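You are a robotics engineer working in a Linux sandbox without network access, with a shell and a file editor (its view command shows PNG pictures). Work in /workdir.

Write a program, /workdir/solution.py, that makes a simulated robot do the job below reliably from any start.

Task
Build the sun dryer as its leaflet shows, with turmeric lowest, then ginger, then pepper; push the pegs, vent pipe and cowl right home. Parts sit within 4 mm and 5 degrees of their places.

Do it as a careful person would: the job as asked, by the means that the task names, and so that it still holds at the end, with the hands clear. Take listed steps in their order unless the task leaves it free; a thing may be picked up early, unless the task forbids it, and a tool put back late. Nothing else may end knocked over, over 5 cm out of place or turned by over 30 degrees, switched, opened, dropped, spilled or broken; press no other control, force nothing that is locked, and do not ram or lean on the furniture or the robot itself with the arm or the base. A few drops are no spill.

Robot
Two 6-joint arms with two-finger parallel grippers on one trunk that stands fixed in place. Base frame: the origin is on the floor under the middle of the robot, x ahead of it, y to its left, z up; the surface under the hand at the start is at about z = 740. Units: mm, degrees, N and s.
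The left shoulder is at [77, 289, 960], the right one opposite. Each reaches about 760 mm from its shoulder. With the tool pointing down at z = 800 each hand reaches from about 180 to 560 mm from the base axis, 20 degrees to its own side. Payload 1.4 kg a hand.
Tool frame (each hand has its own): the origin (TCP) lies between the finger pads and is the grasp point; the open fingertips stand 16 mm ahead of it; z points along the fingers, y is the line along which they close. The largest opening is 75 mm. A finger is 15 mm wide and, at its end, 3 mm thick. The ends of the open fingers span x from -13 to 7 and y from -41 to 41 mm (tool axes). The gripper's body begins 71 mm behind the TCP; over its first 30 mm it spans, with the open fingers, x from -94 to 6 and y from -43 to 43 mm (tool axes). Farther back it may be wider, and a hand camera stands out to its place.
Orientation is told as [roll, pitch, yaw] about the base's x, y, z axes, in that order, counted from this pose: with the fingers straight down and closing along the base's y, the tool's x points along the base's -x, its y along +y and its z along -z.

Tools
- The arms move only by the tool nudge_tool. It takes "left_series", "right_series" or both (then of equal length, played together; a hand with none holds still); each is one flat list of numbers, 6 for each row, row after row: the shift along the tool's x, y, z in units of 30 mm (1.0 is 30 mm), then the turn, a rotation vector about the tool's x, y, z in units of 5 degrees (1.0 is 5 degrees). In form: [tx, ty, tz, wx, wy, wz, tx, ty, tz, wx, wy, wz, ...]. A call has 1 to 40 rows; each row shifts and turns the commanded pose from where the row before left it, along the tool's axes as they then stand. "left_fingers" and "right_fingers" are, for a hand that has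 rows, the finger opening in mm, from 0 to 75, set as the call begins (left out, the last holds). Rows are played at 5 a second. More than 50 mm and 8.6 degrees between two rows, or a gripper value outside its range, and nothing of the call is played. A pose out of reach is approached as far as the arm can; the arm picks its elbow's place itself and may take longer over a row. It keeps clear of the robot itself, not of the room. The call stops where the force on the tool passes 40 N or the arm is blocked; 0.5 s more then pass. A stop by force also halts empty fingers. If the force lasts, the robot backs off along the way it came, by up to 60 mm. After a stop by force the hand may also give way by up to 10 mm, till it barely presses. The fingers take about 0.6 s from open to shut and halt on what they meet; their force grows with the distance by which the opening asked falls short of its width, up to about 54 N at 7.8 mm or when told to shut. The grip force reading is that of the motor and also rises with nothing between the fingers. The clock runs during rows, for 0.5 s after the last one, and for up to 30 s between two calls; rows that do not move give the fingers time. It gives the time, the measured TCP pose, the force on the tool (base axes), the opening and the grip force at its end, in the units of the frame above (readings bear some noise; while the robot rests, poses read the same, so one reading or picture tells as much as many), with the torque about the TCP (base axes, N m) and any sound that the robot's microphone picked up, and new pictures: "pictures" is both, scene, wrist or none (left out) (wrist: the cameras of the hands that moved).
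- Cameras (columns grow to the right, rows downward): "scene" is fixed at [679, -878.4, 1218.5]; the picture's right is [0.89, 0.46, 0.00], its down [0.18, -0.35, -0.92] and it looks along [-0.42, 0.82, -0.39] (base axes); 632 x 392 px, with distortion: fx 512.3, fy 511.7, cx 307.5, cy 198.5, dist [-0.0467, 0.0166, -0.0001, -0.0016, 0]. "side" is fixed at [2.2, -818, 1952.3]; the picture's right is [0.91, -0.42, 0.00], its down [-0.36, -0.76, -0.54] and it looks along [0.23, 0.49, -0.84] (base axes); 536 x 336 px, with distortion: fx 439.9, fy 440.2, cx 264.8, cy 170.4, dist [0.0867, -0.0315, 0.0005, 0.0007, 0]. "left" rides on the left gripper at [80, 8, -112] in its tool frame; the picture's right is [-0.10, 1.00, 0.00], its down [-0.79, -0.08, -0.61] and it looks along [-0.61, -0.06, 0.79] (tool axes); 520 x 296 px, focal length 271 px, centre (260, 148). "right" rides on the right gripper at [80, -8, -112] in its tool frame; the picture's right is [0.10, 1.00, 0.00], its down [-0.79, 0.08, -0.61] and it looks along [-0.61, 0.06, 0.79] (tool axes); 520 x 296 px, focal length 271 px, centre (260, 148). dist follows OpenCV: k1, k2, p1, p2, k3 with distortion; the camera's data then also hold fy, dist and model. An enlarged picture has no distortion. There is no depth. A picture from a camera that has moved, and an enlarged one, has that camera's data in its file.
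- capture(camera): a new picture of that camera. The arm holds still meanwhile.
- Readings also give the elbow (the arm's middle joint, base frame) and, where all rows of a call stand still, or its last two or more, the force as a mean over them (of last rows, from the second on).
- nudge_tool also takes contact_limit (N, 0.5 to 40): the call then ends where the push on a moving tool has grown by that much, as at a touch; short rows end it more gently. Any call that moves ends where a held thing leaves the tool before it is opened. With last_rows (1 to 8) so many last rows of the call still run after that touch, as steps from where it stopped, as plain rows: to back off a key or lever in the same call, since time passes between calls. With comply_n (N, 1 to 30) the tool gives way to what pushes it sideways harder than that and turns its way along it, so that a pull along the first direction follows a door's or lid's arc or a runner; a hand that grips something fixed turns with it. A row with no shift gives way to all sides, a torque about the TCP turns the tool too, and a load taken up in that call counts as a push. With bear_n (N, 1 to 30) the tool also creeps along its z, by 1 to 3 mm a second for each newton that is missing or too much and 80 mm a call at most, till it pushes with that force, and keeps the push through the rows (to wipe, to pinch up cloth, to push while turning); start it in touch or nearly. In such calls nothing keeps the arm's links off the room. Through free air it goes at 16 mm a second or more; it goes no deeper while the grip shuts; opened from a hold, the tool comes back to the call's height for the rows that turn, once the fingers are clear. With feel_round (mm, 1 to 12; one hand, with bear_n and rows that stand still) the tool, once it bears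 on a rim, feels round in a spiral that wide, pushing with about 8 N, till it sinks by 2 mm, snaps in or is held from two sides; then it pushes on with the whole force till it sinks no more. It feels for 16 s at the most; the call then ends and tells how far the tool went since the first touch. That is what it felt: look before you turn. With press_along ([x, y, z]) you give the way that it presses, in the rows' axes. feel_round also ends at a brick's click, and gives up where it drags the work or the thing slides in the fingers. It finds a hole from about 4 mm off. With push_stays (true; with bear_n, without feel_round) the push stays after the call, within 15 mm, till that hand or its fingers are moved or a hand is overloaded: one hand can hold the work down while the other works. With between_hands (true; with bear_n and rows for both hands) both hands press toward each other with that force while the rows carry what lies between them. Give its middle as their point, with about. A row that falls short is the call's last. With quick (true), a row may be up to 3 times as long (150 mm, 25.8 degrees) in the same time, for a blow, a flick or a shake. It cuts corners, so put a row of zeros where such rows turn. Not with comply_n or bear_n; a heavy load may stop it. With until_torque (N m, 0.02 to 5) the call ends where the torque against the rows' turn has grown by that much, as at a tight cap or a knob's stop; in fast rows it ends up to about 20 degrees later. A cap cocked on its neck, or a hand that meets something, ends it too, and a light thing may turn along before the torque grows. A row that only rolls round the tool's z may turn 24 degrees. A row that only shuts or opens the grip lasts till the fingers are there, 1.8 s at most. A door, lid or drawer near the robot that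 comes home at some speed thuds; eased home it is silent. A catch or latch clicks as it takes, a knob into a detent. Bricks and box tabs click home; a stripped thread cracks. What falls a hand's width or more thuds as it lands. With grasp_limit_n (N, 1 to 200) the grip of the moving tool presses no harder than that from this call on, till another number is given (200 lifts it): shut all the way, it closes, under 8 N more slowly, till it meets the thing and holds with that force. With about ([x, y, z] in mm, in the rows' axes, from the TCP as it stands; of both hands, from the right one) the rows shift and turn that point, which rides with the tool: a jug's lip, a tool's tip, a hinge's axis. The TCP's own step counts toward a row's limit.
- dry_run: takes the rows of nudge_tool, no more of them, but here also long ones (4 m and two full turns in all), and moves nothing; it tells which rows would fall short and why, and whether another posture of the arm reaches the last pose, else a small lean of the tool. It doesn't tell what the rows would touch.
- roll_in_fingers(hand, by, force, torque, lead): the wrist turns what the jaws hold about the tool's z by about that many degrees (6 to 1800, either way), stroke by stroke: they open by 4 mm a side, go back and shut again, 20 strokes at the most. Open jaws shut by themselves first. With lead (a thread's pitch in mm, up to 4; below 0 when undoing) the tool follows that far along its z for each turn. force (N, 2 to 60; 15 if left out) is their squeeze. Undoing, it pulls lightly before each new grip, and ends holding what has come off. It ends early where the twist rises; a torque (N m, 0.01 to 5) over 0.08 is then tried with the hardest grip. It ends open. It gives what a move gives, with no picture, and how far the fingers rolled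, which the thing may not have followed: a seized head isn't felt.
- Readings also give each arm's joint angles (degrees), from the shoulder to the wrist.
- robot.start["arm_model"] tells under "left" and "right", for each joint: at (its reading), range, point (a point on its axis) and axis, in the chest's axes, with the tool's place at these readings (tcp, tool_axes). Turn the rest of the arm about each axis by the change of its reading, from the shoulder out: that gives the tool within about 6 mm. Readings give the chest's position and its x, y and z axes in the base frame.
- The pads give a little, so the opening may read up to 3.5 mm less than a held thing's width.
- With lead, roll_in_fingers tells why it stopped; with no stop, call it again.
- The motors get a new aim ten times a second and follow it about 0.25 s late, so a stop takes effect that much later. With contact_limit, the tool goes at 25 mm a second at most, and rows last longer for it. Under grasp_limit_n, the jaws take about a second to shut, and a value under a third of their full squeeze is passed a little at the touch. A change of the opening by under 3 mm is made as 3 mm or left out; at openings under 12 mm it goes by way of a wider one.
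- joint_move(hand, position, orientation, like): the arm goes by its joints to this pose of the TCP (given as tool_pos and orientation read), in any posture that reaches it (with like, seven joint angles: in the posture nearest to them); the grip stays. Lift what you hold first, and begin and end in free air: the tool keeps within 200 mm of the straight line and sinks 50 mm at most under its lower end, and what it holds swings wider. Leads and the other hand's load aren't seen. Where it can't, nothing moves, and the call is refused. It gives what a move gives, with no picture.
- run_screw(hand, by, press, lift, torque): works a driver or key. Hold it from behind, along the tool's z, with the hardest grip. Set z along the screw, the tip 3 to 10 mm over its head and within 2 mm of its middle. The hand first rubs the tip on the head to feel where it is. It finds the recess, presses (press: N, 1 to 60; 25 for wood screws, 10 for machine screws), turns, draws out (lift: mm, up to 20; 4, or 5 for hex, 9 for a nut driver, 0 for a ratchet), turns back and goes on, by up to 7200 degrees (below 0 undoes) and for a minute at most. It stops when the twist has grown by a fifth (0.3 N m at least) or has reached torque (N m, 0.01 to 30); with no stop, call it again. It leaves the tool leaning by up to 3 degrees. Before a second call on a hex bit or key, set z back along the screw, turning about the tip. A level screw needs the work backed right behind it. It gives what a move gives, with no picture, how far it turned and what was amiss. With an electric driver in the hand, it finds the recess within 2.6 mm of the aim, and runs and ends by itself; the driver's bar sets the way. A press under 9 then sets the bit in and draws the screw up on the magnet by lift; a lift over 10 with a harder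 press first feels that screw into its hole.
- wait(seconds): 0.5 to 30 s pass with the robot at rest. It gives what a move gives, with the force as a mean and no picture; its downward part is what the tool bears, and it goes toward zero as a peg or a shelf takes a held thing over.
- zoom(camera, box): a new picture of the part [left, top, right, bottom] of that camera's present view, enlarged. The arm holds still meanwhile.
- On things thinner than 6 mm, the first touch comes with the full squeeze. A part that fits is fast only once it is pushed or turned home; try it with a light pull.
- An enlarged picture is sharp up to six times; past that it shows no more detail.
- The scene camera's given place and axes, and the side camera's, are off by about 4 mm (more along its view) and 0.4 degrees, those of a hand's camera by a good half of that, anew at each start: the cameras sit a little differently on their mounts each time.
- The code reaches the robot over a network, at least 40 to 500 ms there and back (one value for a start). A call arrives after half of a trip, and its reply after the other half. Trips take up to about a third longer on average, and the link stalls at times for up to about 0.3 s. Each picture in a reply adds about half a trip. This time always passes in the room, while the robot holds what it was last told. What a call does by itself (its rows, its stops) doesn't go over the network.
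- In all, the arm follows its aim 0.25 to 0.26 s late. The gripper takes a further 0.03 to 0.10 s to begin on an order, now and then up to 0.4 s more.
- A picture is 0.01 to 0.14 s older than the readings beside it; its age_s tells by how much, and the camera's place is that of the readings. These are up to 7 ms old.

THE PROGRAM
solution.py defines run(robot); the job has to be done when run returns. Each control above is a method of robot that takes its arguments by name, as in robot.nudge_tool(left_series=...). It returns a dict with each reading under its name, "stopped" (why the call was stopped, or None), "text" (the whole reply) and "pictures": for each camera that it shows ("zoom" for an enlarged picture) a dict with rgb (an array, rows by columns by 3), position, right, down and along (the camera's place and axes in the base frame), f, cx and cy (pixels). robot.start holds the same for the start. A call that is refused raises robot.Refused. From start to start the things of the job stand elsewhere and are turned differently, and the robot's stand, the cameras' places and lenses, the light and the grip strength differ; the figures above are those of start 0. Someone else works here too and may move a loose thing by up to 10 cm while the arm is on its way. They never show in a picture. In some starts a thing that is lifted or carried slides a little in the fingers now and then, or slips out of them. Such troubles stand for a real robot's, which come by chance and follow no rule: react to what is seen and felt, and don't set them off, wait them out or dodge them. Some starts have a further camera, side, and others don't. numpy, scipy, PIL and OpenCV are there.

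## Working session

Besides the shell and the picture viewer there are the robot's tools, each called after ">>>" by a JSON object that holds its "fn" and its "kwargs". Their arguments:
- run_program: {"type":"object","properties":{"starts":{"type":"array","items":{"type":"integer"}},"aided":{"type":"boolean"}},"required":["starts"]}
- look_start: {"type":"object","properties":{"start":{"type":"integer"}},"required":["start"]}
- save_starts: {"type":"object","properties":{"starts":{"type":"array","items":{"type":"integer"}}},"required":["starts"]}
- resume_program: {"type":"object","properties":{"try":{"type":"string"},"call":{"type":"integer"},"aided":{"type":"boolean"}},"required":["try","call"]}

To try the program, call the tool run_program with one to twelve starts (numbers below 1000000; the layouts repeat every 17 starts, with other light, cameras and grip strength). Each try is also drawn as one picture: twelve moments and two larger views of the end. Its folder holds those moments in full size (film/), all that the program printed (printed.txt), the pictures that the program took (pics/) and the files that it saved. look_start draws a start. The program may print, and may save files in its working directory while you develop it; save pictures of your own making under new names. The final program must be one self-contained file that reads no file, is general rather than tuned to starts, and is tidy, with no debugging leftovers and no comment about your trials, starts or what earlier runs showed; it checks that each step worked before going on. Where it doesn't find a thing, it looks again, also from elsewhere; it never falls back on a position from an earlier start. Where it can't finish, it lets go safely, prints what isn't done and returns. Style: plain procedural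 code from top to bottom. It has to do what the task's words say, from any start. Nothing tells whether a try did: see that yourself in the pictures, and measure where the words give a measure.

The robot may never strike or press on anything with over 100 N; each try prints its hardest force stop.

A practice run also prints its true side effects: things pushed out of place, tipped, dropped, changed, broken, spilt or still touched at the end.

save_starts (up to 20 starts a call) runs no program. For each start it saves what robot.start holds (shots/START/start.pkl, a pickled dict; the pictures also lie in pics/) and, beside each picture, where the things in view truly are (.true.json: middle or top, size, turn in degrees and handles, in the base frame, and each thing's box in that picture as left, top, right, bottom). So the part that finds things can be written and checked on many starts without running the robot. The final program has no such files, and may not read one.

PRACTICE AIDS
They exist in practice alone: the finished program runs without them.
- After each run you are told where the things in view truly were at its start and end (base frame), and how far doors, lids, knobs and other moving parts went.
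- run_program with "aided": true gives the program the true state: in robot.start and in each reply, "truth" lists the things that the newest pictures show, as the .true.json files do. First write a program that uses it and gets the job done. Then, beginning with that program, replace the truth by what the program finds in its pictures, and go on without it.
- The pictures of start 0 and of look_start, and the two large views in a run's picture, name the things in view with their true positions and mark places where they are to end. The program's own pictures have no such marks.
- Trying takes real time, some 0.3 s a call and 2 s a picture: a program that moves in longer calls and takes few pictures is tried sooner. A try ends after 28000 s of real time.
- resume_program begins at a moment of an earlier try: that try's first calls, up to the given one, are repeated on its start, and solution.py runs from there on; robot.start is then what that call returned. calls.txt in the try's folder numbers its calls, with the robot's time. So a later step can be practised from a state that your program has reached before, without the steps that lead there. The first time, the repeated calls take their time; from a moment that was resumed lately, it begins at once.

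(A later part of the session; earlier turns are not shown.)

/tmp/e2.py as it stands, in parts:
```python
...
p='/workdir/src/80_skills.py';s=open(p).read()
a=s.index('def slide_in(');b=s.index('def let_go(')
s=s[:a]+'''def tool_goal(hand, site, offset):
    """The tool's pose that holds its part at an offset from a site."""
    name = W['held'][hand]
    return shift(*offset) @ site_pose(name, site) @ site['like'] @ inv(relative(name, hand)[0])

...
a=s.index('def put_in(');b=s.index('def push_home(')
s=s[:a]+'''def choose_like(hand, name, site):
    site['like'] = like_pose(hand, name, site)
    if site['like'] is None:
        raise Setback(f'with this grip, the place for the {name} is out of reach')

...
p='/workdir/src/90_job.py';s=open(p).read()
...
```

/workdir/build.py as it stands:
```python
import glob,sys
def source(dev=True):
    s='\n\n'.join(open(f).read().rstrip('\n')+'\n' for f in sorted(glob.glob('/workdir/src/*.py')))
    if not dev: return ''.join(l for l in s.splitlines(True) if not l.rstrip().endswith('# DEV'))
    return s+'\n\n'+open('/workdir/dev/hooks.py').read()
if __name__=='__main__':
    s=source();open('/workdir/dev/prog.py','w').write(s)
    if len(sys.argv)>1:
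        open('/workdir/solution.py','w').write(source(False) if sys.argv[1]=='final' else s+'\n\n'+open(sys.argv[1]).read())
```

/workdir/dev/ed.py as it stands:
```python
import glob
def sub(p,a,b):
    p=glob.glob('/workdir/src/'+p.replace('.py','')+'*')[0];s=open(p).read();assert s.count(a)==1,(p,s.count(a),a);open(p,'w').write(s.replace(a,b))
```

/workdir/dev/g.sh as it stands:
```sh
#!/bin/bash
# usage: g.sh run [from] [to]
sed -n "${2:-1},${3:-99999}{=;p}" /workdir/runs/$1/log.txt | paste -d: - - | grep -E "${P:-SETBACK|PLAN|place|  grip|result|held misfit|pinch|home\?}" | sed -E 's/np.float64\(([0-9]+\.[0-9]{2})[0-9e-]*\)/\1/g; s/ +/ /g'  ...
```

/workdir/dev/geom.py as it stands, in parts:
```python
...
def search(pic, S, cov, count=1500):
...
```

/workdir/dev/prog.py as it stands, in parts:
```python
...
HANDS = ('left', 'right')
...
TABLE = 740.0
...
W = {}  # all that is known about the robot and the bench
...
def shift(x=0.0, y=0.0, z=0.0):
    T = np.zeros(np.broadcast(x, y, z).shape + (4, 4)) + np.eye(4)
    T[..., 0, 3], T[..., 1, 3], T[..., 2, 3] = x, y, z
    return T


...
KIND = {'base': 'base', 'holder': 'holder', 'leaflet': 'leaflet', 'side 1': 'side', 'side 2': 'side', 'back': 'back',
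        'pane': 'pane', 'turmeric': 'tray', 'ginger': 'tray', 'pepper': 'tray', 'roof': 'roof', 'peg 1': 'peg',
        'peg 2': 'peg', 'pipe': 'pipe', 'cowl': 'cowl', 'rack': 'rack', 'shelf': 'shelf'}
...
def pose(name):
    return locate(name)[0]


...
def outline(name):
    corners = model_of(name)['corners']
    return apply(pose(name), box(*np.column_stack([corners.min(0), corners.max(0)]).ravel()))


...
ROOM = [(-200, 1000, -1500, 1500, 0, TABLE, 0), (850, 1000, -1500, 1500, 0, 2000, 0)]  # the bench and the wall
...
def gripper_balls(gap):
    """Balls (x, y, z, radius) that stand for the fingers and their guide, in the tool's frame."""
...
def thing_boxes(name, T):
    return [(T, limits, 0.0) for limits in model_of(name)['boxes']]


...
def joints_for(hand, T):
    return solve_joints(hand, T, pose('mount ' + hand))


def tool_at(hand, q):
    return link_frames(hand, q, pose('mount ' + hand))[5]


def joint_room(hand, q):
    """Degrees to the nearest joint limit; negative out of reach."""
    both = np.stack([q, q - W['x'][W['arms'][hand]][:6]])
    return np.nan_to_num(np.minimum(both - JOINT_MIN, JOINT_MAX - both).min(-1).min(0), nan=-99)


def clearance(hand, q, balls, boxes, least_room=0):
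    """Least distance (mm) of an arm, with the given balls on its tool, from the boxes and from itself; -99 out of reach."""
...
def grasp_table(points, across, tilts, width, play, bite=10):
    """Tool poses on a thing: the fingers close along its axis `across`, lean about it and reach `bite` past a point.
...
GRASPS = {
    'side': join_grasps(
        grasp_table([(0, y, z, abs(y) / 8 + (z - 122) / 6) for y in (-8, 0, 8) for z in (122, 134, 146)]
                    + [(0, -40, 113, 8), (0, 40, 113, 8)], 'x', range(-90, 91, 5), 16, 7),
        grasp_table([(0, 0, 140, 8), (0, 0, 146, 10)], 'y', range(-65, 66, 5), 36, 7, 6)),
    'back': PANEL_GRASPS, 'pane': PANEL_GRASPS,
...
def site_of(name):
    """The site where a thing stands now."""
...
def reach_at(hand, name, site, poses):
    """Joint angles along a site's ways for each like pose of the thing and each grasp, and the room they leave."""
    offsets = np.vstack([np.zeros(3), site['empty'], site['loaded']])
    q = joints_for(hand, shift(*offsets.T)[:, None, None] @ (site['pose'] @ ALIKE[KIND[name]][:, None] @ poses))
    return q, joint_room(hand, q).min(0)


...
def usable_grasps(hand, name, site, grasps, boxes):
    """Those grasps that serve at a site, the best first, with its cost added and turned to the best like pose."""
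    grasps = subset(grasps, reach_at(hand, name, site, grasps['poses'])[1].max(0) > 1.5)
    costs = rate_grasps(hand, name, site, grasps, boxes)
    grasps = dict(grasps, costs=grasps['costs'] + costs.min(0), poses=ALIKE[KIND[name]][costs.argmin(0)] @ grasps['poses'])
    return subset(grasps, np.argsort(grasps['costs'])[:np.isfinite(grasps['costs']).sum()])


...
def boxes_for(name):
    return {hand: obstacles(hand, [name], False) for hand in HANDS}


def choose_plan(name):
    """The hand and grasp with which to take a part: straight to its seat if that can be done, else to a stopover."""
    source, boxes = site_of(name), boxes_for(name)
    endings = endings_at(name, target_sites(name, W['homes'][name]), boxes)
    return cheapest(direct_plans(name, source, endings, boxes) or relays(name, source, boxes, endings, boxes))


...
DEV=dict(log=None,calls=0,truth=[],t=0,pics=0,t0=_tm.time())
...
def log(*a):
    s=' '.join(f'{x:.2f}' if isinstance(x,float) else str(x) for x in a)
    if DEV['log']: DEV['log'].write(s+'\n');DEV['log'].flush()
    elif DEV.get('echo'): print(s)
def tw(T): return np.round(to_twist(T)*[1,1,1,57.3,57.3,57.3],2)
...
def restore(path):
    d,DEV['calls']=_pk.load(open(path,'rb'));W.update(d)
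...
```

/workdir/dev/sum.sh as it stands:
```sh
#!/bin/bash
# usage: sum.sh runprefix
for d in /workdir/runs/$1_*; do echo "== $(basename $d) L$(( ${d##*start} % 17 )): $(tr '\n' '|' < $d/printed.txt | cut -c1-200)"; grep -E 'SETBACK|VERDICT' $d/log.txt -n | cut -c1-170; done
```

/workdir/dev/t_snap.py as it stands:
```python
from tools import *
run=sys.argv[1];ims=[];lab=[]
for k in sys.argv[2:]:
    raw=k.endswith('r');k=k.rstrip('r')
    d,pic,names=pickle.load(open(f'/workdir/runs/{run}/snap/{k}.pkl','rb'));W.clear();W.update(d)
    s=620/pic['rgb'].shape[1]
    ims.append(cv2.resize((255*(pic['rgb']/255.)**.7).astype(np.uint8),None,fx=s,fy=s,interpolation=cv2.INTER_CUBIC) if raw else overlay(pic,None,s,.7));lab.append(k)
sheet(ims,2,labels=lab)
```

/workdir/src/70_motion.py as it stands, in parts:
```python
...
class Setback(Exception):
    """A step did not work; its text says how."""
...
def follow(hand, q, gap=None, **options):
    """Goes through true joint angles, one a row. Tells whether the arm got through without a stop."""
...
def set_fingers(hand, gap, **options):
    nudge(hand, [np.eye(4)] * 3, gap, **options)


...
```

```bash
cd /workdir; cat > /tmp/t.py <<'EOF'
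import glob,re,numpy as np
n=0
for f in sorted(glob.glob('/workdir/runs/0[2-4]*/log.txt')):
    L=open(f).read().splitlines();k=0;seen=set()
    if not any('PLAN' in l for l in L): continue
    n+=1
    for l in L:
        if l.startswith('PLAN'): k+=1;plan=l
        m=re.search(r'grip (.*?) \[(.*?)\] slid \[(.*?)\]',l)
        if m:
            v=np.array(m.group(3).split(),float)
            if (np.linalg.norm(v[:3])>4.5 or np.linalg.norm(v[3:])>8) and k not in seen:
                seen.add(k);print(f.split('/')[-2],'take',k,m.group(1),m.group(2),v.round(0),re.sub(' +',' ',plan[plan.index('['):]))
print(n)
EOF
python3 /tmp/t.py; P='PLAN|nudge' dev/g.sh 035_start111 | grep -B8 -A1 '\[393\]'
```

```text
033_start20 take 16 peg 2 0.83 0.37 0.78 [ 5. -1. -1. -1. -1.  1.] [ -5.14 -0. 13.42 175.75 -0. -38.96]
035_start103 take 5 back 0.95 0.91 [ 4.  0.  5.  0. -1.  0.] [ -4.01 0. 102.46 0. 138.01 -0. ]
035_start108 take 1 side 1 0.91 0.81 [15. -0. 12. -0. -0. -0.] [ -0. -3.86 126.6 -104.1 104.1 37.89]
035_start111 take 2 side 2 0.75 0.79 0.8  [ 3.  0.  4.  0.  1. -0.] [ 5. -0. 148.66 173.88 -0. -46.59]
039_start129 take 5 back 0.98 0.88 [ 5.  0.  3.  0. -0. -0.] [ -4.01 0. 102.46 0. 138.01 -0. ]
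039_start129 take 11 peg 1 0.92 0.91 [  4.   1.   0.   4. -10.  -1.] [ -9. -7.35 20.19 -116.41 -116.41 -20.53]
039_start129 take 12 peg 2 0.99 0.92 [  3.   0.  -0.   0. -10.   1.] [ -9. 7.35 20.19 116.41 -116.41 20.53]
039_start129 take 13 peg 2 0.99 0.92 [ 3.  0. -0. -1. -8.  0.] [ -9. 7.35 20.19 116.41 -116.41 20.53]
039_start132 take 6 back 0.86 0.85 [-8. -0. -1. -0. -1.  0.] [ 41.71 -0. 125.85 -145.63 0. 105.81]
039_start132 take 7 back 0.85 0.8  [-5. -0. -1.  0.  2. -0.] [ 41.71 -0. 125.85 -145.63 0. 105.81]
039_start132 take 8 back 0.79 0.16 [ 5. -0. -0. -0.  4.  1.] [ 41.71 -0. 125.85 -145.63 0. 105.81]
039_start138 take 12 peg 2 0.7 [ -3.  -0.  -3.  -0. -18.  -0.] [ -2.61 -0. 11.81 169.16 -0. -61.57]
040_start129 take 11 peg 1 0.93 0.97 [  2.  -0.   1.  -0. -10.  -1.] [ -9. -7.35 20.19 -116.41 -116.41 -20.53]
040_start129 take 12 peg 2 1.   0.91 [  3.  -0.  -1.  -1. -10.   1.] [ -9. 7.35 20.19 116.41 -116.41 20.53]
040_start129 take 13 pipe 0.97 0.68 [-3.  0.  4.  0.  0.  0.] [ 6.36 -0. 46.36 -0. -135.01 -0. ]
041_start204 take 12 pipe 0.82 0.65 [ 4.  0. -3. -0.  0.  0.] [ 7.79 -0. 44.5 -155.9 0. 90.01]
041_start209 take 8 pane 0.2  0.65 [16. -0. -5. -1.  0.  3.] [ 12.8 -0. 127. 0. 120.01 -0. ]
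041_start214 take 11 peg 1 0.97 0.73 [ 1.  0.  1.  0. -8. -1.] [ -9. -7.35 20.19 -116.41 -116.41 -20.53]
041_start217 take 7 back 0.98 0.88 [-5. -0.  3.  0.  0. -0.] [ 41.71 -0. 125.85 -145.63 0. 105.81]
41
1341: [383] 599s nudge_tool right n4 20.1mm pos[487.8, -514.8, 881.2] F[-2.6, 1.5, 1.5] gap14.3 g0.0 contact_limit=14
1343: [384] 600s nudge_tool right n1 1.6mm pos[489.1, -515.8, 883.3] F[-2.3, 1.4, -0.2] gap14.3 g0.1 
1345: [385] 600s nudge_tool right n1 1.7mm pos[487.7, -515.5, 881.3] F[1.5, -2.2, 0.3] gap14.3 g0.0 
1347: [386] 601s nudge_tool right n1 2.5mm pos[487.0, -516.7, 881.8] F[-0.6, 1.0, -0.4] gap14.3 g0.1 
1349: [387] 603s nudge_tool right n3 0.0mm pos[487.3, -516.8, 882.0] F[0.28, -0.01, 0.31] gap4.8 g56.6 grasp_limit_n=200 right_fingers=0.0
1350: [388] 604s nudge_tool right n2 12.3mm pos[486.9, -516.5, 893.3] F[1.6, -1.3, -1.5] gap4.8 g57.0 
1351: [389] 605s nudge_tool right n3 12.7mm pos[488.4, -515.4, 904.8] F[-0.4, 0.1, -1.9] gap4.8 g56.8 
1352: [390] 606s nudge_tool right n2 8.0mm pos[488.1, -514.9, 913.0] F[-0.8, 0.1, -2.7] gap4.8 g56.8 
1360: [393] 608s nudge_tool right n18 320.7mm pos[509.3, -447.0, 941.7] F[1.6, -1.3, -2.1] gap0.0 g41.0 STOPPED stopped in row 7 (right hand): the hel
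1363: [394] 611s nudge_tool right n7 39.9mm pos[509.6, -447.6, 980.7] F[-0.5, 0.8, -2.4] gap0.0 g40.3 contact_limit=20
```

```bash
cd /workdir; ls runs/035_start111/film; grep -n -E 'truth pane|SEEK' runs/035_start111/log.txt | tail -3 | cut -c1-200; python3 - <<'EOF'
from PIL import Image
im=Image.open('/workdir/runs/035_start111/film.png');print(im.size)
w,h=im.size
im.crop((0,int(h*0.55),w,h)).save('/tmp/m.png')
EOF
```

```text
00_0s.png
01_52s.png
02_131s.png
03_216s.png
04_342s.png
05_498s.png
06_688s.png
07_837s.png
08_989s.png
09_1138s.png
10_1285s.png
11_1503s.png
1333:    truth pane in base [-366.3   -60.81   74.2 ] est [-367.    -58.08   74.36] yaw -2.00 est -1.40 tilt 0 [752.0, 876.0] [156.0, 6.0, 124.0]
(1280, 1000)
```

View /tmp/m.png

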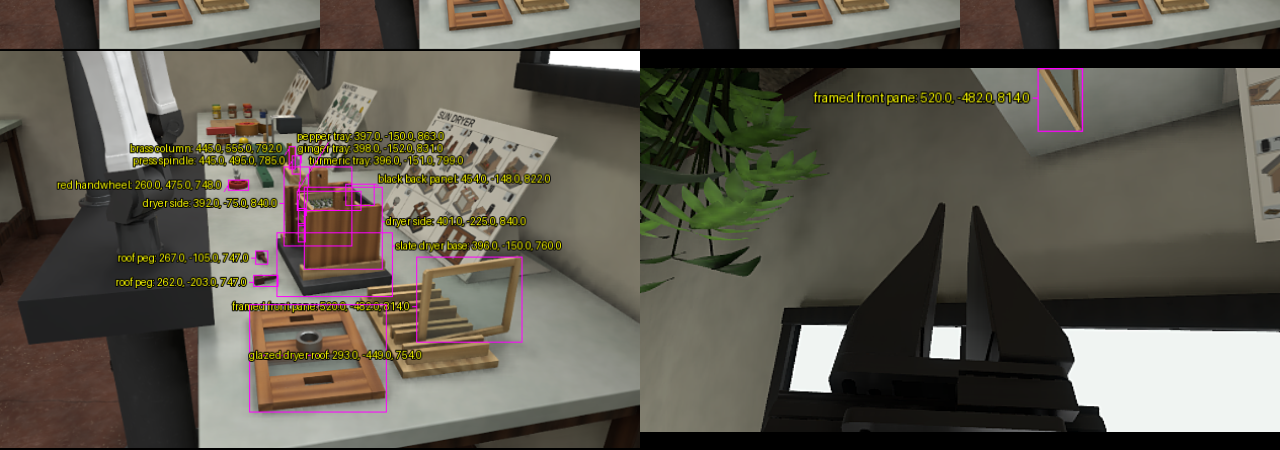

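```bash
cd /workdir; cat > /tmp/e.py <<'EOF'
import sys;sys.path.insert(0,'/workdir/dev')
from ed import sub
sub('60_plan',"grasp_table([(0, 0, 140, 8), (0, 0, 146, 10)], 'y', range(-65, 66, 5), 36, 7, 6)),",
 "grasp_table([(0, 0, 140, 8), (0, 0, 146, 10), (-3.5, 0, 142, 16), (3.5, 0, 142, 16)], 'y', range(-80, 81, 5), 36, 7, 6)),")
EOF
python3 /tmp/e.py; cat > dev/drop.py <<'EOF'
# fault injection: my own program opens its fingers early in a carry
MOST_SETBACKS=9
_travel=travel
def let_fall(name,hand,path):
    R=DEV['rng'];q=np.vstack([np.linspace(a,b,60) for a,b in zip(path,path[1:])]);P=tool_at(hand,q)[:,:3,3]
    d=np.r_[0,np.cumsum(np.linalg.norm(np.diff(P,axis=0),axis=1))];s=R.uniform(0,70)
    at=lambda x:np.array([q[min(np.searchsorted(d,v),len(q)-1)] for v in x])
    follow(hand,at(np.linspace(0,s,int(s/15)+2)));follow(hand,at(s+np.array([12,26,40])),W['state'][hand]['gap']+7);set_fingers(hand,0)
    log('DROPPED',name,s,outline(name)[:,2].min()-TABLE);raise Setback('let fall')
def travel(hand,path,gap=None):
    if 'rng' not in DEV:
        DEV['rng']=np.random.default_rng(DEV['s'])
        DEV['drop']=set([['side 1','ginger','pipe'],['side 2','roof','cowl'],['back','peg 1','pipe'],['pepper','pane','cowl'],['side 2','peg 2','turmeric'],['back','roof','peg 2']][DEV['s']%6])
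    name=W['held'][hand]
    if name in DEV['drop']: DEV['drop'].discard(name);let_fall(name,hand,path)
    _travel(hand,path,gap)
EOF
python3 build.py dev/drop.py; sed -i "s/'SETBACK|VERDICT'/'SETBACK|VERDICT|SEEK|DROPPED'/" dev/sum.sh
```

```text
(no output)
```

>>> {"fn": "run_program", "kwargs": {"starts": [210,211,212,215,216,218], "aided": true}}

```text
start 210: the program ran to its end; ended at 660 s after 400 calls; force stops 0; side effects: none; picture: runs/042_start210/film.png
truly, at the start (base frame, mm): slate dryer base middle [467.0, -128.0, 760.0], turned -34.0 degrees; dryer side middle [559.0, -345.0, 832.0], turned -84.0 degrees; dryer side middle [565.0, -395.0, 832.0], turned 96.0 degrees; black back panel middle [572.0, -460.0, 814.0], turned 6.0 degrees; turmeric tray middle [293.0, 117.0, 749.0], turned -77.0 degrees; ginger tray middle [475.0, 120.0, 749.0], turned -102.0 degrees; pepper tray middle [427.0, 342.0, 749.0], turned 91.0 degrees; framed front pane middle [577.0, -509.0, 814.0], turned 6.0 degrees; glazed dryer roof middle [310.0, -409.0, 754.0], turned -99.0 degrees; roof peg middle [233.0, -72.0, 747.0], turned 174.0 degrees; roof peg middle [275.0, -223.0, 747.0], turned -150.0 degrees; black vent pipe middle [584.0, 166.0, 754.0], turned 33.0 degrees; vent cowl middle [577.0, 301.0, 754.0], turned -60.0 degrees; panel holder middle [568.0, -425.0, 756.0], turned -84.0 degrees
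truly, at the end (base frame, mm): slate dryer base middle [467.0, -128.0, 760.0], turned -34.0 degrees; dryer side middle [529.0, -170.0, 840.0], turned 146.0 degrees; dryer side middle [405.0, -87.0, 840.0], turned -34.0 degrees; black back panel middle [435.0, -176.0, 822.0], turned -34.0 degrees; turmeric tray middle [466.0, -129.0, 799.0], turned -34.0 degrees; ginger tray middle [476.0, 120.0, 749.0], turned -102.0 degrees; pepper tray middle [427.0, 342.0, 749.0], turned 91.0 degrees; framed front pane middle [577.0, -509.0, 814.0], turned 6.0 degrees; glazed dryer roof middle [310.0, -409.0, 754.0], turned -99.0 degrees; roof peg middle [233.0, -72.0, 747.0], turned 174.0 degrees; roof peg middle [275.0, -223.0, 747.0], turned -150.0 degrees; black vent pipe middle [584.0, 166.0, 754.0], turned 33.0 degrees; vent cowl middle [577.0, 301.0, 754.0], turned -60.0 degrees; red handwheel middle [310.0, 475.0, 748.0], turned -90.0 degrees; press spindle middle [495.0, 495.0, 785.0], turned -90.0 degrees; press beam middle [400.0, 545.0, 750.0], turned -90.0 degrees
Stopped: row 2 steps farther than a row can; nothing moved
Not done: ginger, pepper, pane, roof, peg 1, peg 2, pipe, cowl
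setbacks 1 cpu 59

start 211: the program ran to its end; ended at 850 s after 366 calls; force stops 0; side effects: none; picture: runs/042_start211/film.png
truly, at the start (base frame, mm): slate dryer base middle [474.0, -126.0, 760.0], turned 167.0 degrees; dryer side middle [511.0, -311.0, 832.0], turned -72.0 degrees; dryer side middle [526.0, -359.0, 832.0], turned 108.0 degrees; black back panel middle [545.0, -421.0, 814.0], turned 18.0 degrees; turmeric tray middle [284.0, 105.0, 749.0], turned -85.0 degrees; ginger tray middle [419.0, 106.0, 749.0], turned -81.0 degrees; pepper tray middle [397.0, 346.0, 749.0], turned 38.0 degrees; framed front pane middle [560.0, -469.0, 814.0], turned 18.0 degrees; glazed dryer roof middle [293.0, -420.0, 754.0], turned -94.0 degrees; roof peg middle [294.0, -54.0, 747.0], turned -147.0 degrees; roof peg middle [234.0, -209.0, 747.0], turned -96.0 degrees; black vent pipe middle [567.0, 45.0, 754.0], turned 13.0 degrees; vent cowl middle [538.0, 123.0, 754.0], turned -55.0 degrees; panel holder middle [535.0, -387.0, 756.0], turned -72.0 degrees; red handwheel middle [310.0, 475.0, 748.0], turned -90.0 degrees
truly, at the end (base frame, mm): slate dryer base middle [474.0, -126.0, 760.0], turned 167.0 degrees; dryer side middle [548.0, -142.0, 840.0], turned 167.0 degrees; dryer side middle [467.0, -243.0, 778.0], turned -40.0 degrees; black back panel middle [545.0, -421.0, 814.0], turned 18.0 degrees; turmeric tray middle [284.0, 105.0, 749.0], turned -85.0 degrees; ginger tray middle [419.0, 106.0, 749.0], turned -81.0 degrees; pepper tray middle [397.0, 346.0, 749.0], turned 38.0 degrees; framed front pane middle [560.0, -469.0, 814.0], turned 18.0 degrees; glazed dryer roof middle [293.0, -420.0, 754.0], turned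 -94.0 degrees; roof peg middle [294.0, -54.0, 747.0], turned -147.0 degrees; roof peg middle [234.0, -209.0, 747.0], turned -96.0 degrees; black vent pipe middle [567.0, 45.0, 754.0], turned 13.0 degrees; vent cowl middle [538.0, 123.0, 754.0], turned -55.0 degrees; red handwheel middle [310.0, 475.0, 748.0], turned -90.0 degrees; press spindle middle [495.0, 495.0, 785.0], turned -90.0 degrees; wing nut middle [315.0, 565.0, 749.0], turned -120.0 degrees
Stopped: the side 2 did not come to sit in its place
Not done: side 2, back, turmeric, ginger, pepper, pane, roof, peg 1, peg 2, pipe, cowl
setbacks 7 cpu 68

start 212: the program ran to its end; ended at 137 s after 66 calls; force stops 0; side effects: none; picture: runs/042_start212/film.png
truly, at the start (base frame, mm): slate dryer base middle [471.0, -190.0, 760.0], turned 26.0 degrees; dryer side middle [598.0, -387.0, 832.0], turned -96.0 degrees; dryer side middle [592.0, -437.0, 832.0], turned 84.0 degrees; black back panel middle [585.0, -502.0, 814.0], turned -6.0 degrees; turmeric tray middle [278.0, 58.0, 749.0], turned 135.0 degrees; ginger tray middle [435.0, 55.0, 749.0], turned -90.0 degrees; pepper tray middle [311.0, 216.0, 749.0], turned 4.0 degrees; framed front pane middle [579.0, -551.0, 814.0], turned -6.0 degrees; glazed dryer roof middle [357.0, -501.0, 754.0], turned -87.0 degrees; roof peg middle [251.0, -56.0, 747.0], turned -6.0 degrees; roof peg middle [280.0, -313.0, 747.0], turned -1.0 degrees; black vent pipe middle [544.0, -5.0, 754.0], turned -129.0 degrees; vent cowl middle [565.0, 136.0, 754.0], turned 134.0 degrees; red handwheel middle [310.0, 425.0, 748.0], turned -90.0 degrees; press spindle middle [495.0, 445.0, 785.0], turned -90.0 degrees
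truly, at the end (base frame, mm): slate dryer base middle [471.0, -190.0, 760.0], turned 26.0 degrees; dryer side middle [598.0, -387.0, 832.0], turned -96.0 degrees; dryer side middle [592.0, -437.0, 832.0], turned 84.0 degrees; black back panel middle [585.0, -502.0, 814.0], turned -6.0 degrees; turmeric tray middle [278.0, 58.0, 749.0], turned 135.0 degrees; ginger tray middle [435.0, 55.0, 749.0], turned -90.0 degrees; pepper tray middle [311.0, 216.0, 749.0], turned 4.0 degrees; framed front pane middle [579.0, -551.0, 814.0], turned -6.0 degrees; glazed dryer roof middle [357.0, -501.0, 754.0], turned -87.0 degrees; roof peg middle [251.0, -56.0, 747.0], turned -6.0 degrees; roof peg middle [279.0, -314.0, 747.0], turned -1.0 degrees; black vent pipe middle [544.0, -5.0, 754.0], turned -129.0 degrees; vent cowl middle [565.0, 136.0, 754.0], turned 134.0 degrees; red handwheel middle [310.0, 425.0, 748.0], turned -90.0 degrees; wing nut middle [315.0, 515.0, 749.0], turned -120.0 degrees; press spindle middle [495.0, 445.0, 785.0], turned -90.0 degrees
Stopped: row 2 steps farther than a row can; nothing moved
Not done: side 1, side 2, back, turmeric, ginger, pepper, pane, roof, peg 1, peg 2, pipe, cowl
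setbacks 0 cpu 20

start 215: the program ran to its end; ended at 2903 s after 1415 calls; force stops 0; side effects: none; picture: runs/042_start215/film.png
truly, at the start (base frame, mm): slate dryer base middle [446.0, -155.0, 760.0], turned -90.0 degrees; dryer side middle [506.0, -362.0, 832.0], turned -92.0 degrees; dryer side middle [504.0, -412.0, 832.0], turned 88.0 degrees; black back panel middle [502.0, -477.0, 814.0], turned -2.0 degrees; turmeric tray middle [279.0, -44.0, 749.0], turned 93.0 degrees; ginger tray middle [412.0, 96.0, 749.0], turned -100.0 degrees; pepper tray middle [259.0, 172.0, 749.0], turned 64.0 degrees; framed front pane middle [500.0, -527.0, 814.0], turned -2.0 degrees; glazed dryer roof middle [317.0, -437.0, 754.0], turned -89.0 degrees; roof peg middle [323.0, -261.0, 747.0], turned -83.0 degrees; roof peg middle [252.0, -279.0, 747.0], turned -105.0 degrees; black vent pipe middle [582.0, -106.0, 754.0], turned 130.0 degrees; vent cowl middle [595.0, 46.0, 754.0], turned -98.0 degrees; panel holder middle [503.0, -442.0, 756.0], turned -92.0 degrees
truly, at the end (base frame, mm): slate dryer base middle [446.0, -155.0, 760.0], turned -90.0 degrees; dryer side middle [446.0, -79.0, 840.0], turned -90.0 degrees; dryer side middle [446.0, -230.0, 840.0], turned 90.0 degrees; black back panel middle [504.0, -155.0, 822.0], turned 90.0 degrees; turmeric tray middle [446.0, -154.0, 799.0], turned 90.0 degrees; ginger tray middle [445.0, -154.0, 831.0], turned -90.0 degrees; pepper tray middle [445.0, -155.0, 863.0], turned -90.0 degrees; framed front pane middle [388.0, -155.0, 822.0], turned 90.0 degrees; glazed dryer roof middle [446.0, -154.0, 899.0], turned -90.0 degrees; roof peg middle [377.0, -202.0, 767.0], turned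 -82.0 degrees; roof peg middle [445.0, -238.0, 904.0], turned 89.0 degrees; black vent pipe middle [522.0, 128.0, 754.0], turned 81.0 degrees; vent cowl middle [595.0, 46.0, 754.0], turned -98.0 degrees; wing nut middle [315.0, 515.0, 749.0], turned -120.0 degrees; red handwheel middle [310.0, 425.0, 748.0], turned -90.0 degrees; press spindle middle [495.0, 445.0, 785.0], turned -90.0 degrees
Stopped: the peg 2 was not where it had been seen
Not done: peg 2, pipe, cowl
setbacks 10 cpu 340

start 216: the program ran to its end; ended at 1258 s after 457 calls; force stops 0; side effects: none; picture: runs/042_start216/film.png
truly, at the start (base frame, mm): slate dryer base middle [421.0, -115.0, 760.0], turned -19.0 degrees; dryer side middle [521.0, -330.0, 832.0], turned -63.0 degrees; dryer side middle [543.0, -375.0, 832.0], turned 117.0 degrees; black back panel middle [573.0, -433.0, 814.0], turned 27.0 degrees; turmeric tray middle [201.0, 42.0, 749.0], turned -100.0 degrees; ginger tray middle [396.0, 99.0, 749.0], turned -83.0 degrees; pepper tray middle [225.0, 275.0, 749.0], turned 131.0 degrees; framed front pane middle [595.0, -477.0, 814.0], turned 27.0 degrees; glazed dryer roof middle [305.0, -396.0, 754.0], turned -103.0 degrees; roof peg middle [226.0, -73.0, 747.0], turned 132.0 degrees; roof peg middle [206.0, -151.0, 747.0], turned -110.0 degrees; black vent pipe middle [512.0, 140.0, 754.0], turned 126.0 degrees; vent cowl middle [574.0, 249.0, 754.0], turned 100.0 degrees; panel holder middle [557.0, -401.0, 756.0], turned -63.0 degrees
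truly, at the end (base frame, mm): slate dryer base middle [421.0, -115.0, 760.0], turned -19.0 degrees; dryer side middle [551.0, -325.0, 775.0], turned -112.0 degrees; dryer side middle [493.0, -139.0, 840.0], turned 161.0 degrees; black back panel middle [572.0, -433.0, 814.0], turned 27.0 degrees; turmeric tray middle [201.0, 42.0, 749.0], turned -100.0 degrees; ginger tray middle [396.0, 99.0, 749.0], turned -83.0 degrees; pepper tray middle [225.0, 275.0, 749.0], turned 131.0 degrees; framed front pane middle [595.0, -478.0, 814.0], turned 27.0 degrees; glazed dryer roof middle [305.0, -396.0, 754.0], turned -103.0 degrees; roof peg middle [442.0, -463.0, 747.0], turned 77.0 degrees; roof peg middle [206.0, -151.0, 747.0], turned -110.0 degrees; black vent pipe middle [512.0, 140.0, 754.0], turned 126.0 degrees; vent cowl middle [574.0, 249.0, 754.0], turned 100.0 degrees; press spindle middle [445.0, 495.0, 785.0], turned -90.0 degrees; red handwheel middle [260.0, 475.0, 748.0], turned -90.0 degrees; brass column middle [445.0, 555.0, 792.0], turned -90.0 degrees
Stopped: the side 2 did not come to sit in its place
Not done: side 2, back, turmeric, ginger, pepper, pane, roof, peg 1, peg 2, pipe, cowl
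setbacks 9 cpu 165

start 218: the program ran to its end; ended at 1126 s after 502 calls; force stops 0; side effects: none; picture: runs/042_start218/film.png
truly, at the start (base frame, mm): slate dryer base middle [430.0, 8.0, 760.0], turned -93.0 degrees; dryer side middle [487.0, -222.0, 832.0], turned -86.0 degrees; dryer side middle [491.0, -272.0, 832.0], turned 94.0 degrees; black back panel middle [495.0, -336.0, 814.0], turned 4.0 degrees; turmeric tray middle [286.0, 291.0, 749.0], turned -88.0 degrees; ginger tray middle [451.0, 243.0, 749.0], turned -94.0 degrees; pepper tray middle [345.0, 448.0, 749.0], turned -11.0 degrees; framed front pane middle [498.0, -386.0, 814.0], turned 4.0 degrees; glazed dryer roof middle [304.0, -255.0, 754.0], turned -95.0 degrees; roof peg middle [274.0, 53.0, 747.0], turned 73.0 degrees; roof peg middle [233.0, -51.0, 747.0], turned -144.0 degrees; black vent pipe middle [580.0, 81.0, 754.0], turned -124.0 degrees; vent cowl middle [568.0, 331.0, 754.0], turned 169.0 degrees; panel holder middle [493.0, -302.0, 756.0], turned -86.0 degrees; sun dryer leaflet middle [737.0, 163.0, 873.0], turned -86.0 degrees
truly, at the end (base frame, mm): slate dryer base middle [430.0, 8.0, 760.0], turned -93.0 degrees; dryer side middle [434.0, 83.0, 840.0], turned -93.0 degrees; dryer side middle [426.0, -67.0, 840.0], turned 87.0 degrees; black back panel middle [518.0, -258.0, 775.0], turned 4.0 degrees; turmeric tray middle [286.0, 291.0, 749.0], turned -88.0 degrees; ginger tray middle [451.0, 243.0, 749.0], turned -94.0 degrees; pepper tray middle [345.0, 448.0, 749.0], turned -11.0 degrees; framed front pane middle [498.0, -386.0, 814.0], turned 4.0 degrees; glazed dryer roof middle [304.0, -255.0, 754.0], turned -95.0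 degrees; roof peg middle [274.0, 53.0, 747.0], turned 73.0 degrees; roof peg middle [233.0, -51.0, 747.0], turned -144.0 degrees; black vent pipe middle [507.0, 468.0, 754.0], turned 90.0 degrees; vent cowl middle [568.0, 331.0, 754.0], turned 169.0 degrees; red handwheel middle [310.0, 625.0, 748.0], turned -90.0 degrees; press spindle middle [495.0, 645.0, 785.0], turned -90.0 degrees; press beam middle [400.0, 695.0, 750.0], turned -90.0 degrees
Stopped: the back did not come to sit in its place
Not done: back, turmeric, ginger, pepper, pane, roof, peg 1, peg 2, pipe, cowl
setbacks 9 cpu 76
```

```bash
cd /workdir; dev/sum.sh 042
```

```text
== 042_start210 L6: Stopped: row 2 steps farther than a row can; nothing moved|Not done: ginger, pepper, pane, roof, peg 1, peg 2, pipe, cowl|setbacks 1 cpu 59|
268:DROPPED side 1 50.53 89.58
269:SETBACK side 1 let fall
377:  SEEK side 1 [([572.0, -342.0, 852.0], -96.0, 0, [772.0, 932.0]), ([565.0, -395.0, 832.0], 96.0, 0, [752.0, 912.0])]
1451:VERDICT side 1:0.4 side 2:0.7 back:0.6 turmeric:1.3 ginger:261.6 pepper:485.7 pane:435.8 roof:352.6 peg 1:244.5 peg 2:355.6 pipe:360.6 cowl:488.1
== 042_start211 L7: Stopped: the side 2 did not come to sit in its place|Not done: side 2, back, turmeric, ginger, pepper, pane, roof, peg 1, peg 2, pipe, cowl|setbacks 7 cpu 68|
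499:DROPPED side 2 31.27 53.85
500:SETBACK side 2 let fall
622:  SEEK side 2 [([548.0, -142.0, 840.0], 167.0, 0, [760.0, 920.0]), ([467.0, -243.0, 778.0], -40.0, 95, [747.0, 809.0])]
774:SETBACK side 2 no grasp was found that serves both where it lies and where it goes
902:SETBACK side 2 no grasp was found that serves both where it lies and where it goes
1030:SETBACK side 2 no grasp was found that serves both where it lies and where it goes
1158:SETBACK side 2 no grasp was found that serves both where it lies and where it goes
1286:SETBACK side 2 no grasp was found that serves both where it lies and where it goes
1414:SETBACK side 2 no grasp was found that serves both where it lies and where it goes
1543:VERDICT side 1:0.9 side 2:161.0 back:252.5 turmeric:303.5 ginger:252.4 pepper:492.0 pane:406.1 roof:374.2 peg 1:245.8 peg 2:317.3 pipe:260.0 cowl:328.5
== 042_start212 L8: Stopped: row 2 steps farther than a row can; nothing moved|Not done: side 1, side 2, back, turmeric, ginger, pepper, pane, roof, peg 1, peg 2, pipe, cowl|setbacks 0 cpu 20|
303:VERDICT side 1:238.1 side 2:284.9 back:389.9 turmeric:318.2 ginger:260.9 pepper:451.1 pane:319.9 roof:361.4 peg 1:347.8 peg 2:274.0 pipe:263.1 cowl:395.9
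== 042_start215 L11: Stopped: the peg 2 was not where it had been seen|Not done: peg 2, pipe, cowl|setbacks 10 cpu 340|
268:DROPPED peg 2 63.77 77.18
269:SETBACK peg 2 let fall
452:  SEEK peg 2 [([377.0, -217.0, 767.0], -81.0, 0, [760.0, 774.0]), ([252.0, -279.0, 747.0], -105.0, 0, [740.0, 754.0])]
716:  SEEK peg 2 [([377.0, -217.0, 767.0], -81.0, 0, [760.0, 774.0]), ([252.0, -279.0, 747.0], -105.0, 0, [740.0, 754.0])]
1016:SETBACK side 1 the side 1 slid in the fingers
1576:SETBACK side 2 the side 2 would not go in
2137:SETBACK side 2 the side 2 would not go in
2763:SETBACK side 2 the side 2 would not go in
3229:DROPPED back 3.22 59.96
3230:SETBACK back let fall
4305:DROPPED roof 69.61 115.58
4306:SETBACK roof let fall
4396:  SEEK roof [([367.0, -443.0, 770.0], -91.0, 12, [740.0, 801.0])]
4607:SETBACK roof no grasp was found that serves both where it lies and where it goes
4833:SETBACK roof no grasp was found that serves both where it lies and where it goes
5604:SETBACK peg 2 the peg 2 was not where it had been seen
5609:VERDICT side 1:1.3 side 2:0.4 back:0.5 turmeric:1.2 ginger:1.6 pepper:1.2 pane:0.1 roof:1.4 peg 1:0.9 peg 2:210.8 pipe:340.1 cowl:322.9
== 042_start216 L12: Stopped: the side 2 did not come to sit in its place|Not done: side 2, back, turmeric, ginger, pepper, pane, roof, peg 1, peg 2, pipe, cowl|setbacks 9 cpu 165|
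387:DROPPED side 1 64.38 105.68
388:SETBACK side 1 let fall
535:  SEEK side 1 [([547.0, -317.0, 802.0], -63.0, 42, [733.0, 870.0]), ([547.0, -381.0, 833.0], 117.0, 6, [752.0, 914.0])]
648:  SEEK side 2 [([547.0, -317.0, 802.0], -63.0, 42, [733.0, 870.0]), ([547.0, -381.0, 833.0], 117.0, 6, [752.0, 914.0])]
829:SETBACK side 1 the side 1 was not where it had been seen
988:  SEEK side 1 [([547.0, -317.0, 802.0], -63.0, 42, [733.0, 870.0]), ([547.0, -381.0, 833.0], 117.0, 6, [752.0, 914.0])]
1267:SETBACK side 2 the side 2 was not where it had been seen
1378:  SEEK side 2 [([551.0, -325.0, 775.0], -112.0, 90, [762.0, 788.0]), ([493.0, -139.0, 840.0], 161.0, 0, [760.0, 920.0])]
1532:SETBACK side 2 no grasp was found that serves both where it lies and where it goes
1660:SETBACK side 2 no grasp was found that serves both where it lies and where it goes
1788:SETBACK side 2 no grasp was found that serves both where it lies and where it goes
1916:SETBACK side 2 no grasp was found that serves both where it lies and where it goes
2044:SETBACK side 2 no grasp was found that serves both where it lies and where it goes
2172:SETBACK side 2 no grasp was found that serves both where it lies and where it goes
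2301:VERDICT side 1:1.2 side 2:315.3 back:313.0 turmeric:274.8 ginger:230.7 pepper:451.2 pane:445.9 roof:336.4 peg 1:362.1 peg 2:217.0 pipe:321.2 cowl:444.9
== 042_start218 L14: Stopped: the back did not come to sit in its place|Not done: back, turmeric, ginger, pepper, pane, roof, peg 1, peg 2, pipe, cowl|setbacks 9 cpu 76|
259:DROPPED pipe 68.63 46.17
260:SETBACK pipe let fall
408:  SEEK pipe [([561.0, 78.0, 755.0], -12.0, 90, [740.0, 770.0])]
481:SETBACK pipe something holds the arm up
1020:DROPPED back 41.87 65.15
1021:SETBACK back let fall
1131:  SEEK back [([518.0, -258.0, 775.0], 4.0, 90, [772.0, 778.0])]
1244:SETBACK back no grasp was found that serves both where it lies and where it goes
1372:SETBACK back no grasp was found that serves both where it lies and where it goes
1500:SETBACK back no grasp was found that serves both where it lies and where it goes
1627:SETBACK back no grasp was found that serves both where it lies and where it goes
1755:SETBACK back no grasp was found that serves both where it lies and where it goes
1883:SETBACK back no grasp was found that serves both where it lies and where it goes
2011:VERDICT side 1:0.5 side 2:0.3 back:268.5 turmeric:321.4 ginger:249.7 pepper:462.3 pane:417.0 roof:325.9 peg 1:227.9 peg 2:249.5 pipe:496.9 cowl:405.8
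```

```bash
cd /workdir; cat > dev/t_flat.py <<'EOF'
from tools import *
import glob,time
for run,name in [a.split(':') for a in sys.argv[1:]]:
    W.clear();restore(sorted(glob.glob(f'/workdir/runs/{run}/ck_*end.pkl'))[-1])
    print(run,name,tw(pose(name)),'x',pose(name)[:3,0],'z',pose(name)[:3,2],'unseen',len(W['unseen']))
    src,boxes=site_of(name),boxes_for(name);G=GRASPS[KIND[name]]
    for h in HANDS:
        room=reach_at(h,name,src,G['poses'])[1].max(0)
        u=usable_grasps(h,name,src,G,boxes[h]);print(h,'reach',(room>1.5).sum(),'usable',len(u['costs']),[tw(p).tolist() for p in u['poses'][:2]])
    t=time.time()
    try: p=choose_plan(name);print('plan',p['hand'],p['costs'],p['target']['frame'],tw(p['poses']))
    except Setback as e: print(e)
    print(time.time()-t)
EOF
python3 build.py; cd dev; python3 t_flat.py "042_start211:side 2" "042_start216:side 2"; cd ..; P='SEEK|candidate|PLAN|SETB' dev/g.sh 042_start215 450 800 | cut -c1-110 | awk 'NR<4 || /PLAN|SEEK/ || /0\.[6-9][0-9] [0-9.]*$/'; P='miss|PLAN|place|nudge' C=130 dev/g.sh 042_start218 440 482
```

```text
042_start211 side 2 [ 444.67 -321.21  789.46  -68.31   72.14   51.32] x [ 0.14 -0.11 -0.98] z [ 0.21  0.97 -0.08] unseen 12
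left reach 250 usable 0 []
right reach 18 usable 0 []
no grasp was found that serves both where it lies and where it goes
0.7673866748809814
042_start216 side 2 [ 504.73 -256.64  780.03   48.82   79.97  -48.82] x [ 0. -0. -1.] z [ 0.46 -0.89  0.  ] unseen 11
left reach 0 usable 0 []
right reach 80 usable 0 []
no grasp was found that serves both where it lies and where it goes
0.7102456092834473
452: SEEK peg 2 [([377.0, -217.0, 767.0], -81.0, 0, [760.0, 774.0]), ([252.0, -279.0, 747.0], -105.0, 0, [740.
458: candidate peg 2 [463.25 418.76 747. 0. 0. -60. ] 0.42 310.25
463: candidate peg 2 [472.73 422.35 747.01 0. -0. 105. ] 0.50 299.24
716: SEEK peg 2 [([377.0, -217.0, 767.0], -81.0, 0, [760.0, 774.0]), ([252.0, -279.0, 747.0], -105.0, 0, [740.
448:PLAN pipe left 29.55 None [ 8.16 0. 36.2 0. -65. 0. ]
450: [95] 256s nudge_tool left n33 614.0mm pos[562.3, 91.3, 816.7] F[6.1, -1.1, -1.7] gap42.9 g0.0 left_fingers=43.2
468: place pipe [0.82 0.75] (0.53, 0.12)
470: [99] 259s nudge_tool left n10 48.0mm pos[558.2, 61.4, 780.1] F[5.8, -1.5, -0.9] gap42.9 g0.1 
471: miss 0.55
475: place pipe [0.77] (0.25, 0.45)
476: miss 1.17
477: [101] 261s nudge_tool left n4 17.1mm pos[562.0, 59.1, 768.7] F[-0.3, 1.3, 1.9] gap42.9 g0.0 contact_limit=14
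478: miss 6.46
479: [102] 262s nudge_tool left n2 7.9mm pos[555.3, 60.3, 757.9] F[8.4, -1.3, -2.8] gap42.9 g0.0 
480: miss 6.17
```

```bash
cd /workdir; cat > /tmp/t.py <<'EOF'
import sys;sys.path.insert(0,'/workdir/dev')
from tools import *
import glob,prog
for run,name in [('042_start211','side 2'),('042_start216','side 2')]:
    W.clear();restore(sorted(glob.glob(f'/workdir/runs/{run}/ck_*end.pkl'))[-1])
    G=GRASPS['side'];T=pose(name)
    for h in HANDS:
        q=joints_for(h,T@G['poses']);ok=joint_room(h,q)>1.5
        q2=joints_for(h,shift(z=44)@T@G['poses']);ok&=joint_room(h,q2)>1.5
        print(run,h,ok.sum(),'w36',(ok&(G['widths']==36)).sum())
        res=[]
        for k in np.flatnonzero(ok&(G['widths']==36)):
            b=gripper_balls(G['openings'][k])
            c={o:clearance(h,q[k][None],b,thing_boxes(o,pose(o)))[0] for o in W['things']}
            c['room']=clearance(h,q[k][None],b,[(np.eye(4),np.array(l,float),0.) for l in ROOM])[0]
            c['unseen']=clearance(h,q[k][None],b,[(np.eye(4),np.array(l,float),0.) for l in W['unseen']])[0]
            o=min(c,key=c.get);res.append((round(c[o],1),o,tw(G['poses'][k]).round(0).tolist()))
        print(sorted(res)[::-1][:3])
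    print([np.round(u[:6]).astype(int).tolist() for u in W['unseen']])
EOF
python3 /tmp/t.py; P='candidate|fallen' dev/g.sh 042_start215 450 800 | cut -c1-100 | sed -n '10,24p;40,60p'; cd dev; python3 t_snap.py 042_start218 $(ls ../runs/042_start218/snap | grep -E '^(98|100)\.pkl' | sed 's/.pkl//')
```

```text
042_start211 left 250 w36 49
[(np.float64(-6.3), 'side 1', [-6.0, -0.0, 154.0, -169.0, 0.0, -62.0]), (np.float64(-6.7), 'side 1', [-6.0, -0.0, 148.0, -169.0, 0.0, -62.0]), (np.float64(-7.5), 'side 1', [-3.0, -0.0, 150.0, -169.0, 0.0, -62.0])]
042_start211 right 18 w36 18
[(np.float64(-7.7), 'side 1', [-13.0, 0.0, 144.0, 0.0, 100.0, 0.0]), (np.float64(-8.0), 'side 1', [-9.0, 0.0, 150.0, 0.0, 115.0, 0.0]), (np.float64(-8.0), 'side 1', [-10.0, 0.0, 148.0, 0.0, 100.0, 0.0])]
[[274, 340, 447, 513, 0, 775], [301, 319, 561, 579, 0, 775], [376, 421, 444, 633, 0, 775], [388, 406, -267, -198, 0, 775], [406, 436, -312, -267, 0, 775], [463, 535, 465, 633, 0, 775], [715, 793, 159, 216, 0, 775], [742, 793, -165, -126, 0, 775], [280, 340, 450, 498, 0, 860], [379, 424, 447, 636, 0, 860], [466, 523, 468, 636, 0, 860], [730, 796, 171, 219, 0, 860]]
042_start216 left 0 w36 0
[]
042_start216 right 80 w36 0
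[]
[[214, 280, 441, 513, 0, 775], [316, 361, 441, 633, 0, 775], [406, 472, 462, 633, 0, 775], [451, 553, -312, -234, 0, 775], [631, 781, -192, 225, 0, 775], [652, 775, -252, -168, 0, 775], [229, 277, 444, 477, 0, 860], [319, 361, 444, 636, 0, 860], [409, 466, 465, 636, 0, 860], [643, 784, -189, 228, 0, 860], [655, 778, -249, -165, 0, 860]]
503: candidate peg 2 [507.25 399.24 747. 0. 0. 60. ] 0.33 199.52
508: candidate peg 2 [ 512.75 408.76 747. -0. -0. -120.01] 0.41 238.18
513: candidate peg 2 [495.81 410.09 747.01 0. 0. 164.56] 0.44 320.37
517: candidate peg 2 [480.69 397.42 747. 0. 0. -15. ] 0.53 316.19
522: candidate peg 2 [462.58 390.69 747. 0. 0. 75.01] 0.33 263.88
527: candidate peg 2 [ 465.42 401.31 747. -0. -0. -105.01] 0.36 317.59
532: candidate peg 2 [182. -97.5 747. 0. 0. 90.01] 0.42 251.69
537: candidate peg 2 [182. -86.5 747. -0. -0. -90.01] 0.43 254.72
538: fallen 0.15 0.23 [ 374.9 -224.13 750.86 79.51 -67.22 -60.61]
539: fallen 0.50 0.21 [ 370.13 -226.04 750.69 66.89 -84.56 -77.91]
540: fallen 0.50 0.05 [ 392.05 -223.45 746.84 3.15 10.34 -5.18]
541: fallen 2 0.03 [ 504.3 -368.03 770.17 -138.72 32.37 -93.61]
542: fallen 2 0.21 [ 383.96 -219.14 752.04 92.09 -24.38 -15.94]
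543: fallen 2 0.17 [ 497.56 -506.86 776.48 -153.44 56.35 -58.75]
544: fallen 2 0.05 [ 515.51 -372.27 780.98 4.71 -174.33 -7.08]
766: candidate peg 2 [ 182. -103.5 747. 0. 0. 90.01] 0.44 361.52
771: candidate peg 2 [182. -92.5 747. -0. -0. -90.01] 0.47 346.09
776: candidate peg 2 [ 182. -132.5 747. -0. -0. -90.01] 0.39 422.21
781: candidate peg 2 [ 182. -143.5 747. 0. 0. 90.01] 0.36 454.86
786: candidate peg 2 [464.58 437.31 747. 0. 0. -75.01] 0.48 428.04
791: candidate peg 2 [472.7 429. 747. 0. -0. 100.49] 0.57 385.11
796: candidate peg 2 [509.25 401.24 747. 0. 0. 60. ] 0.39 336.48
```

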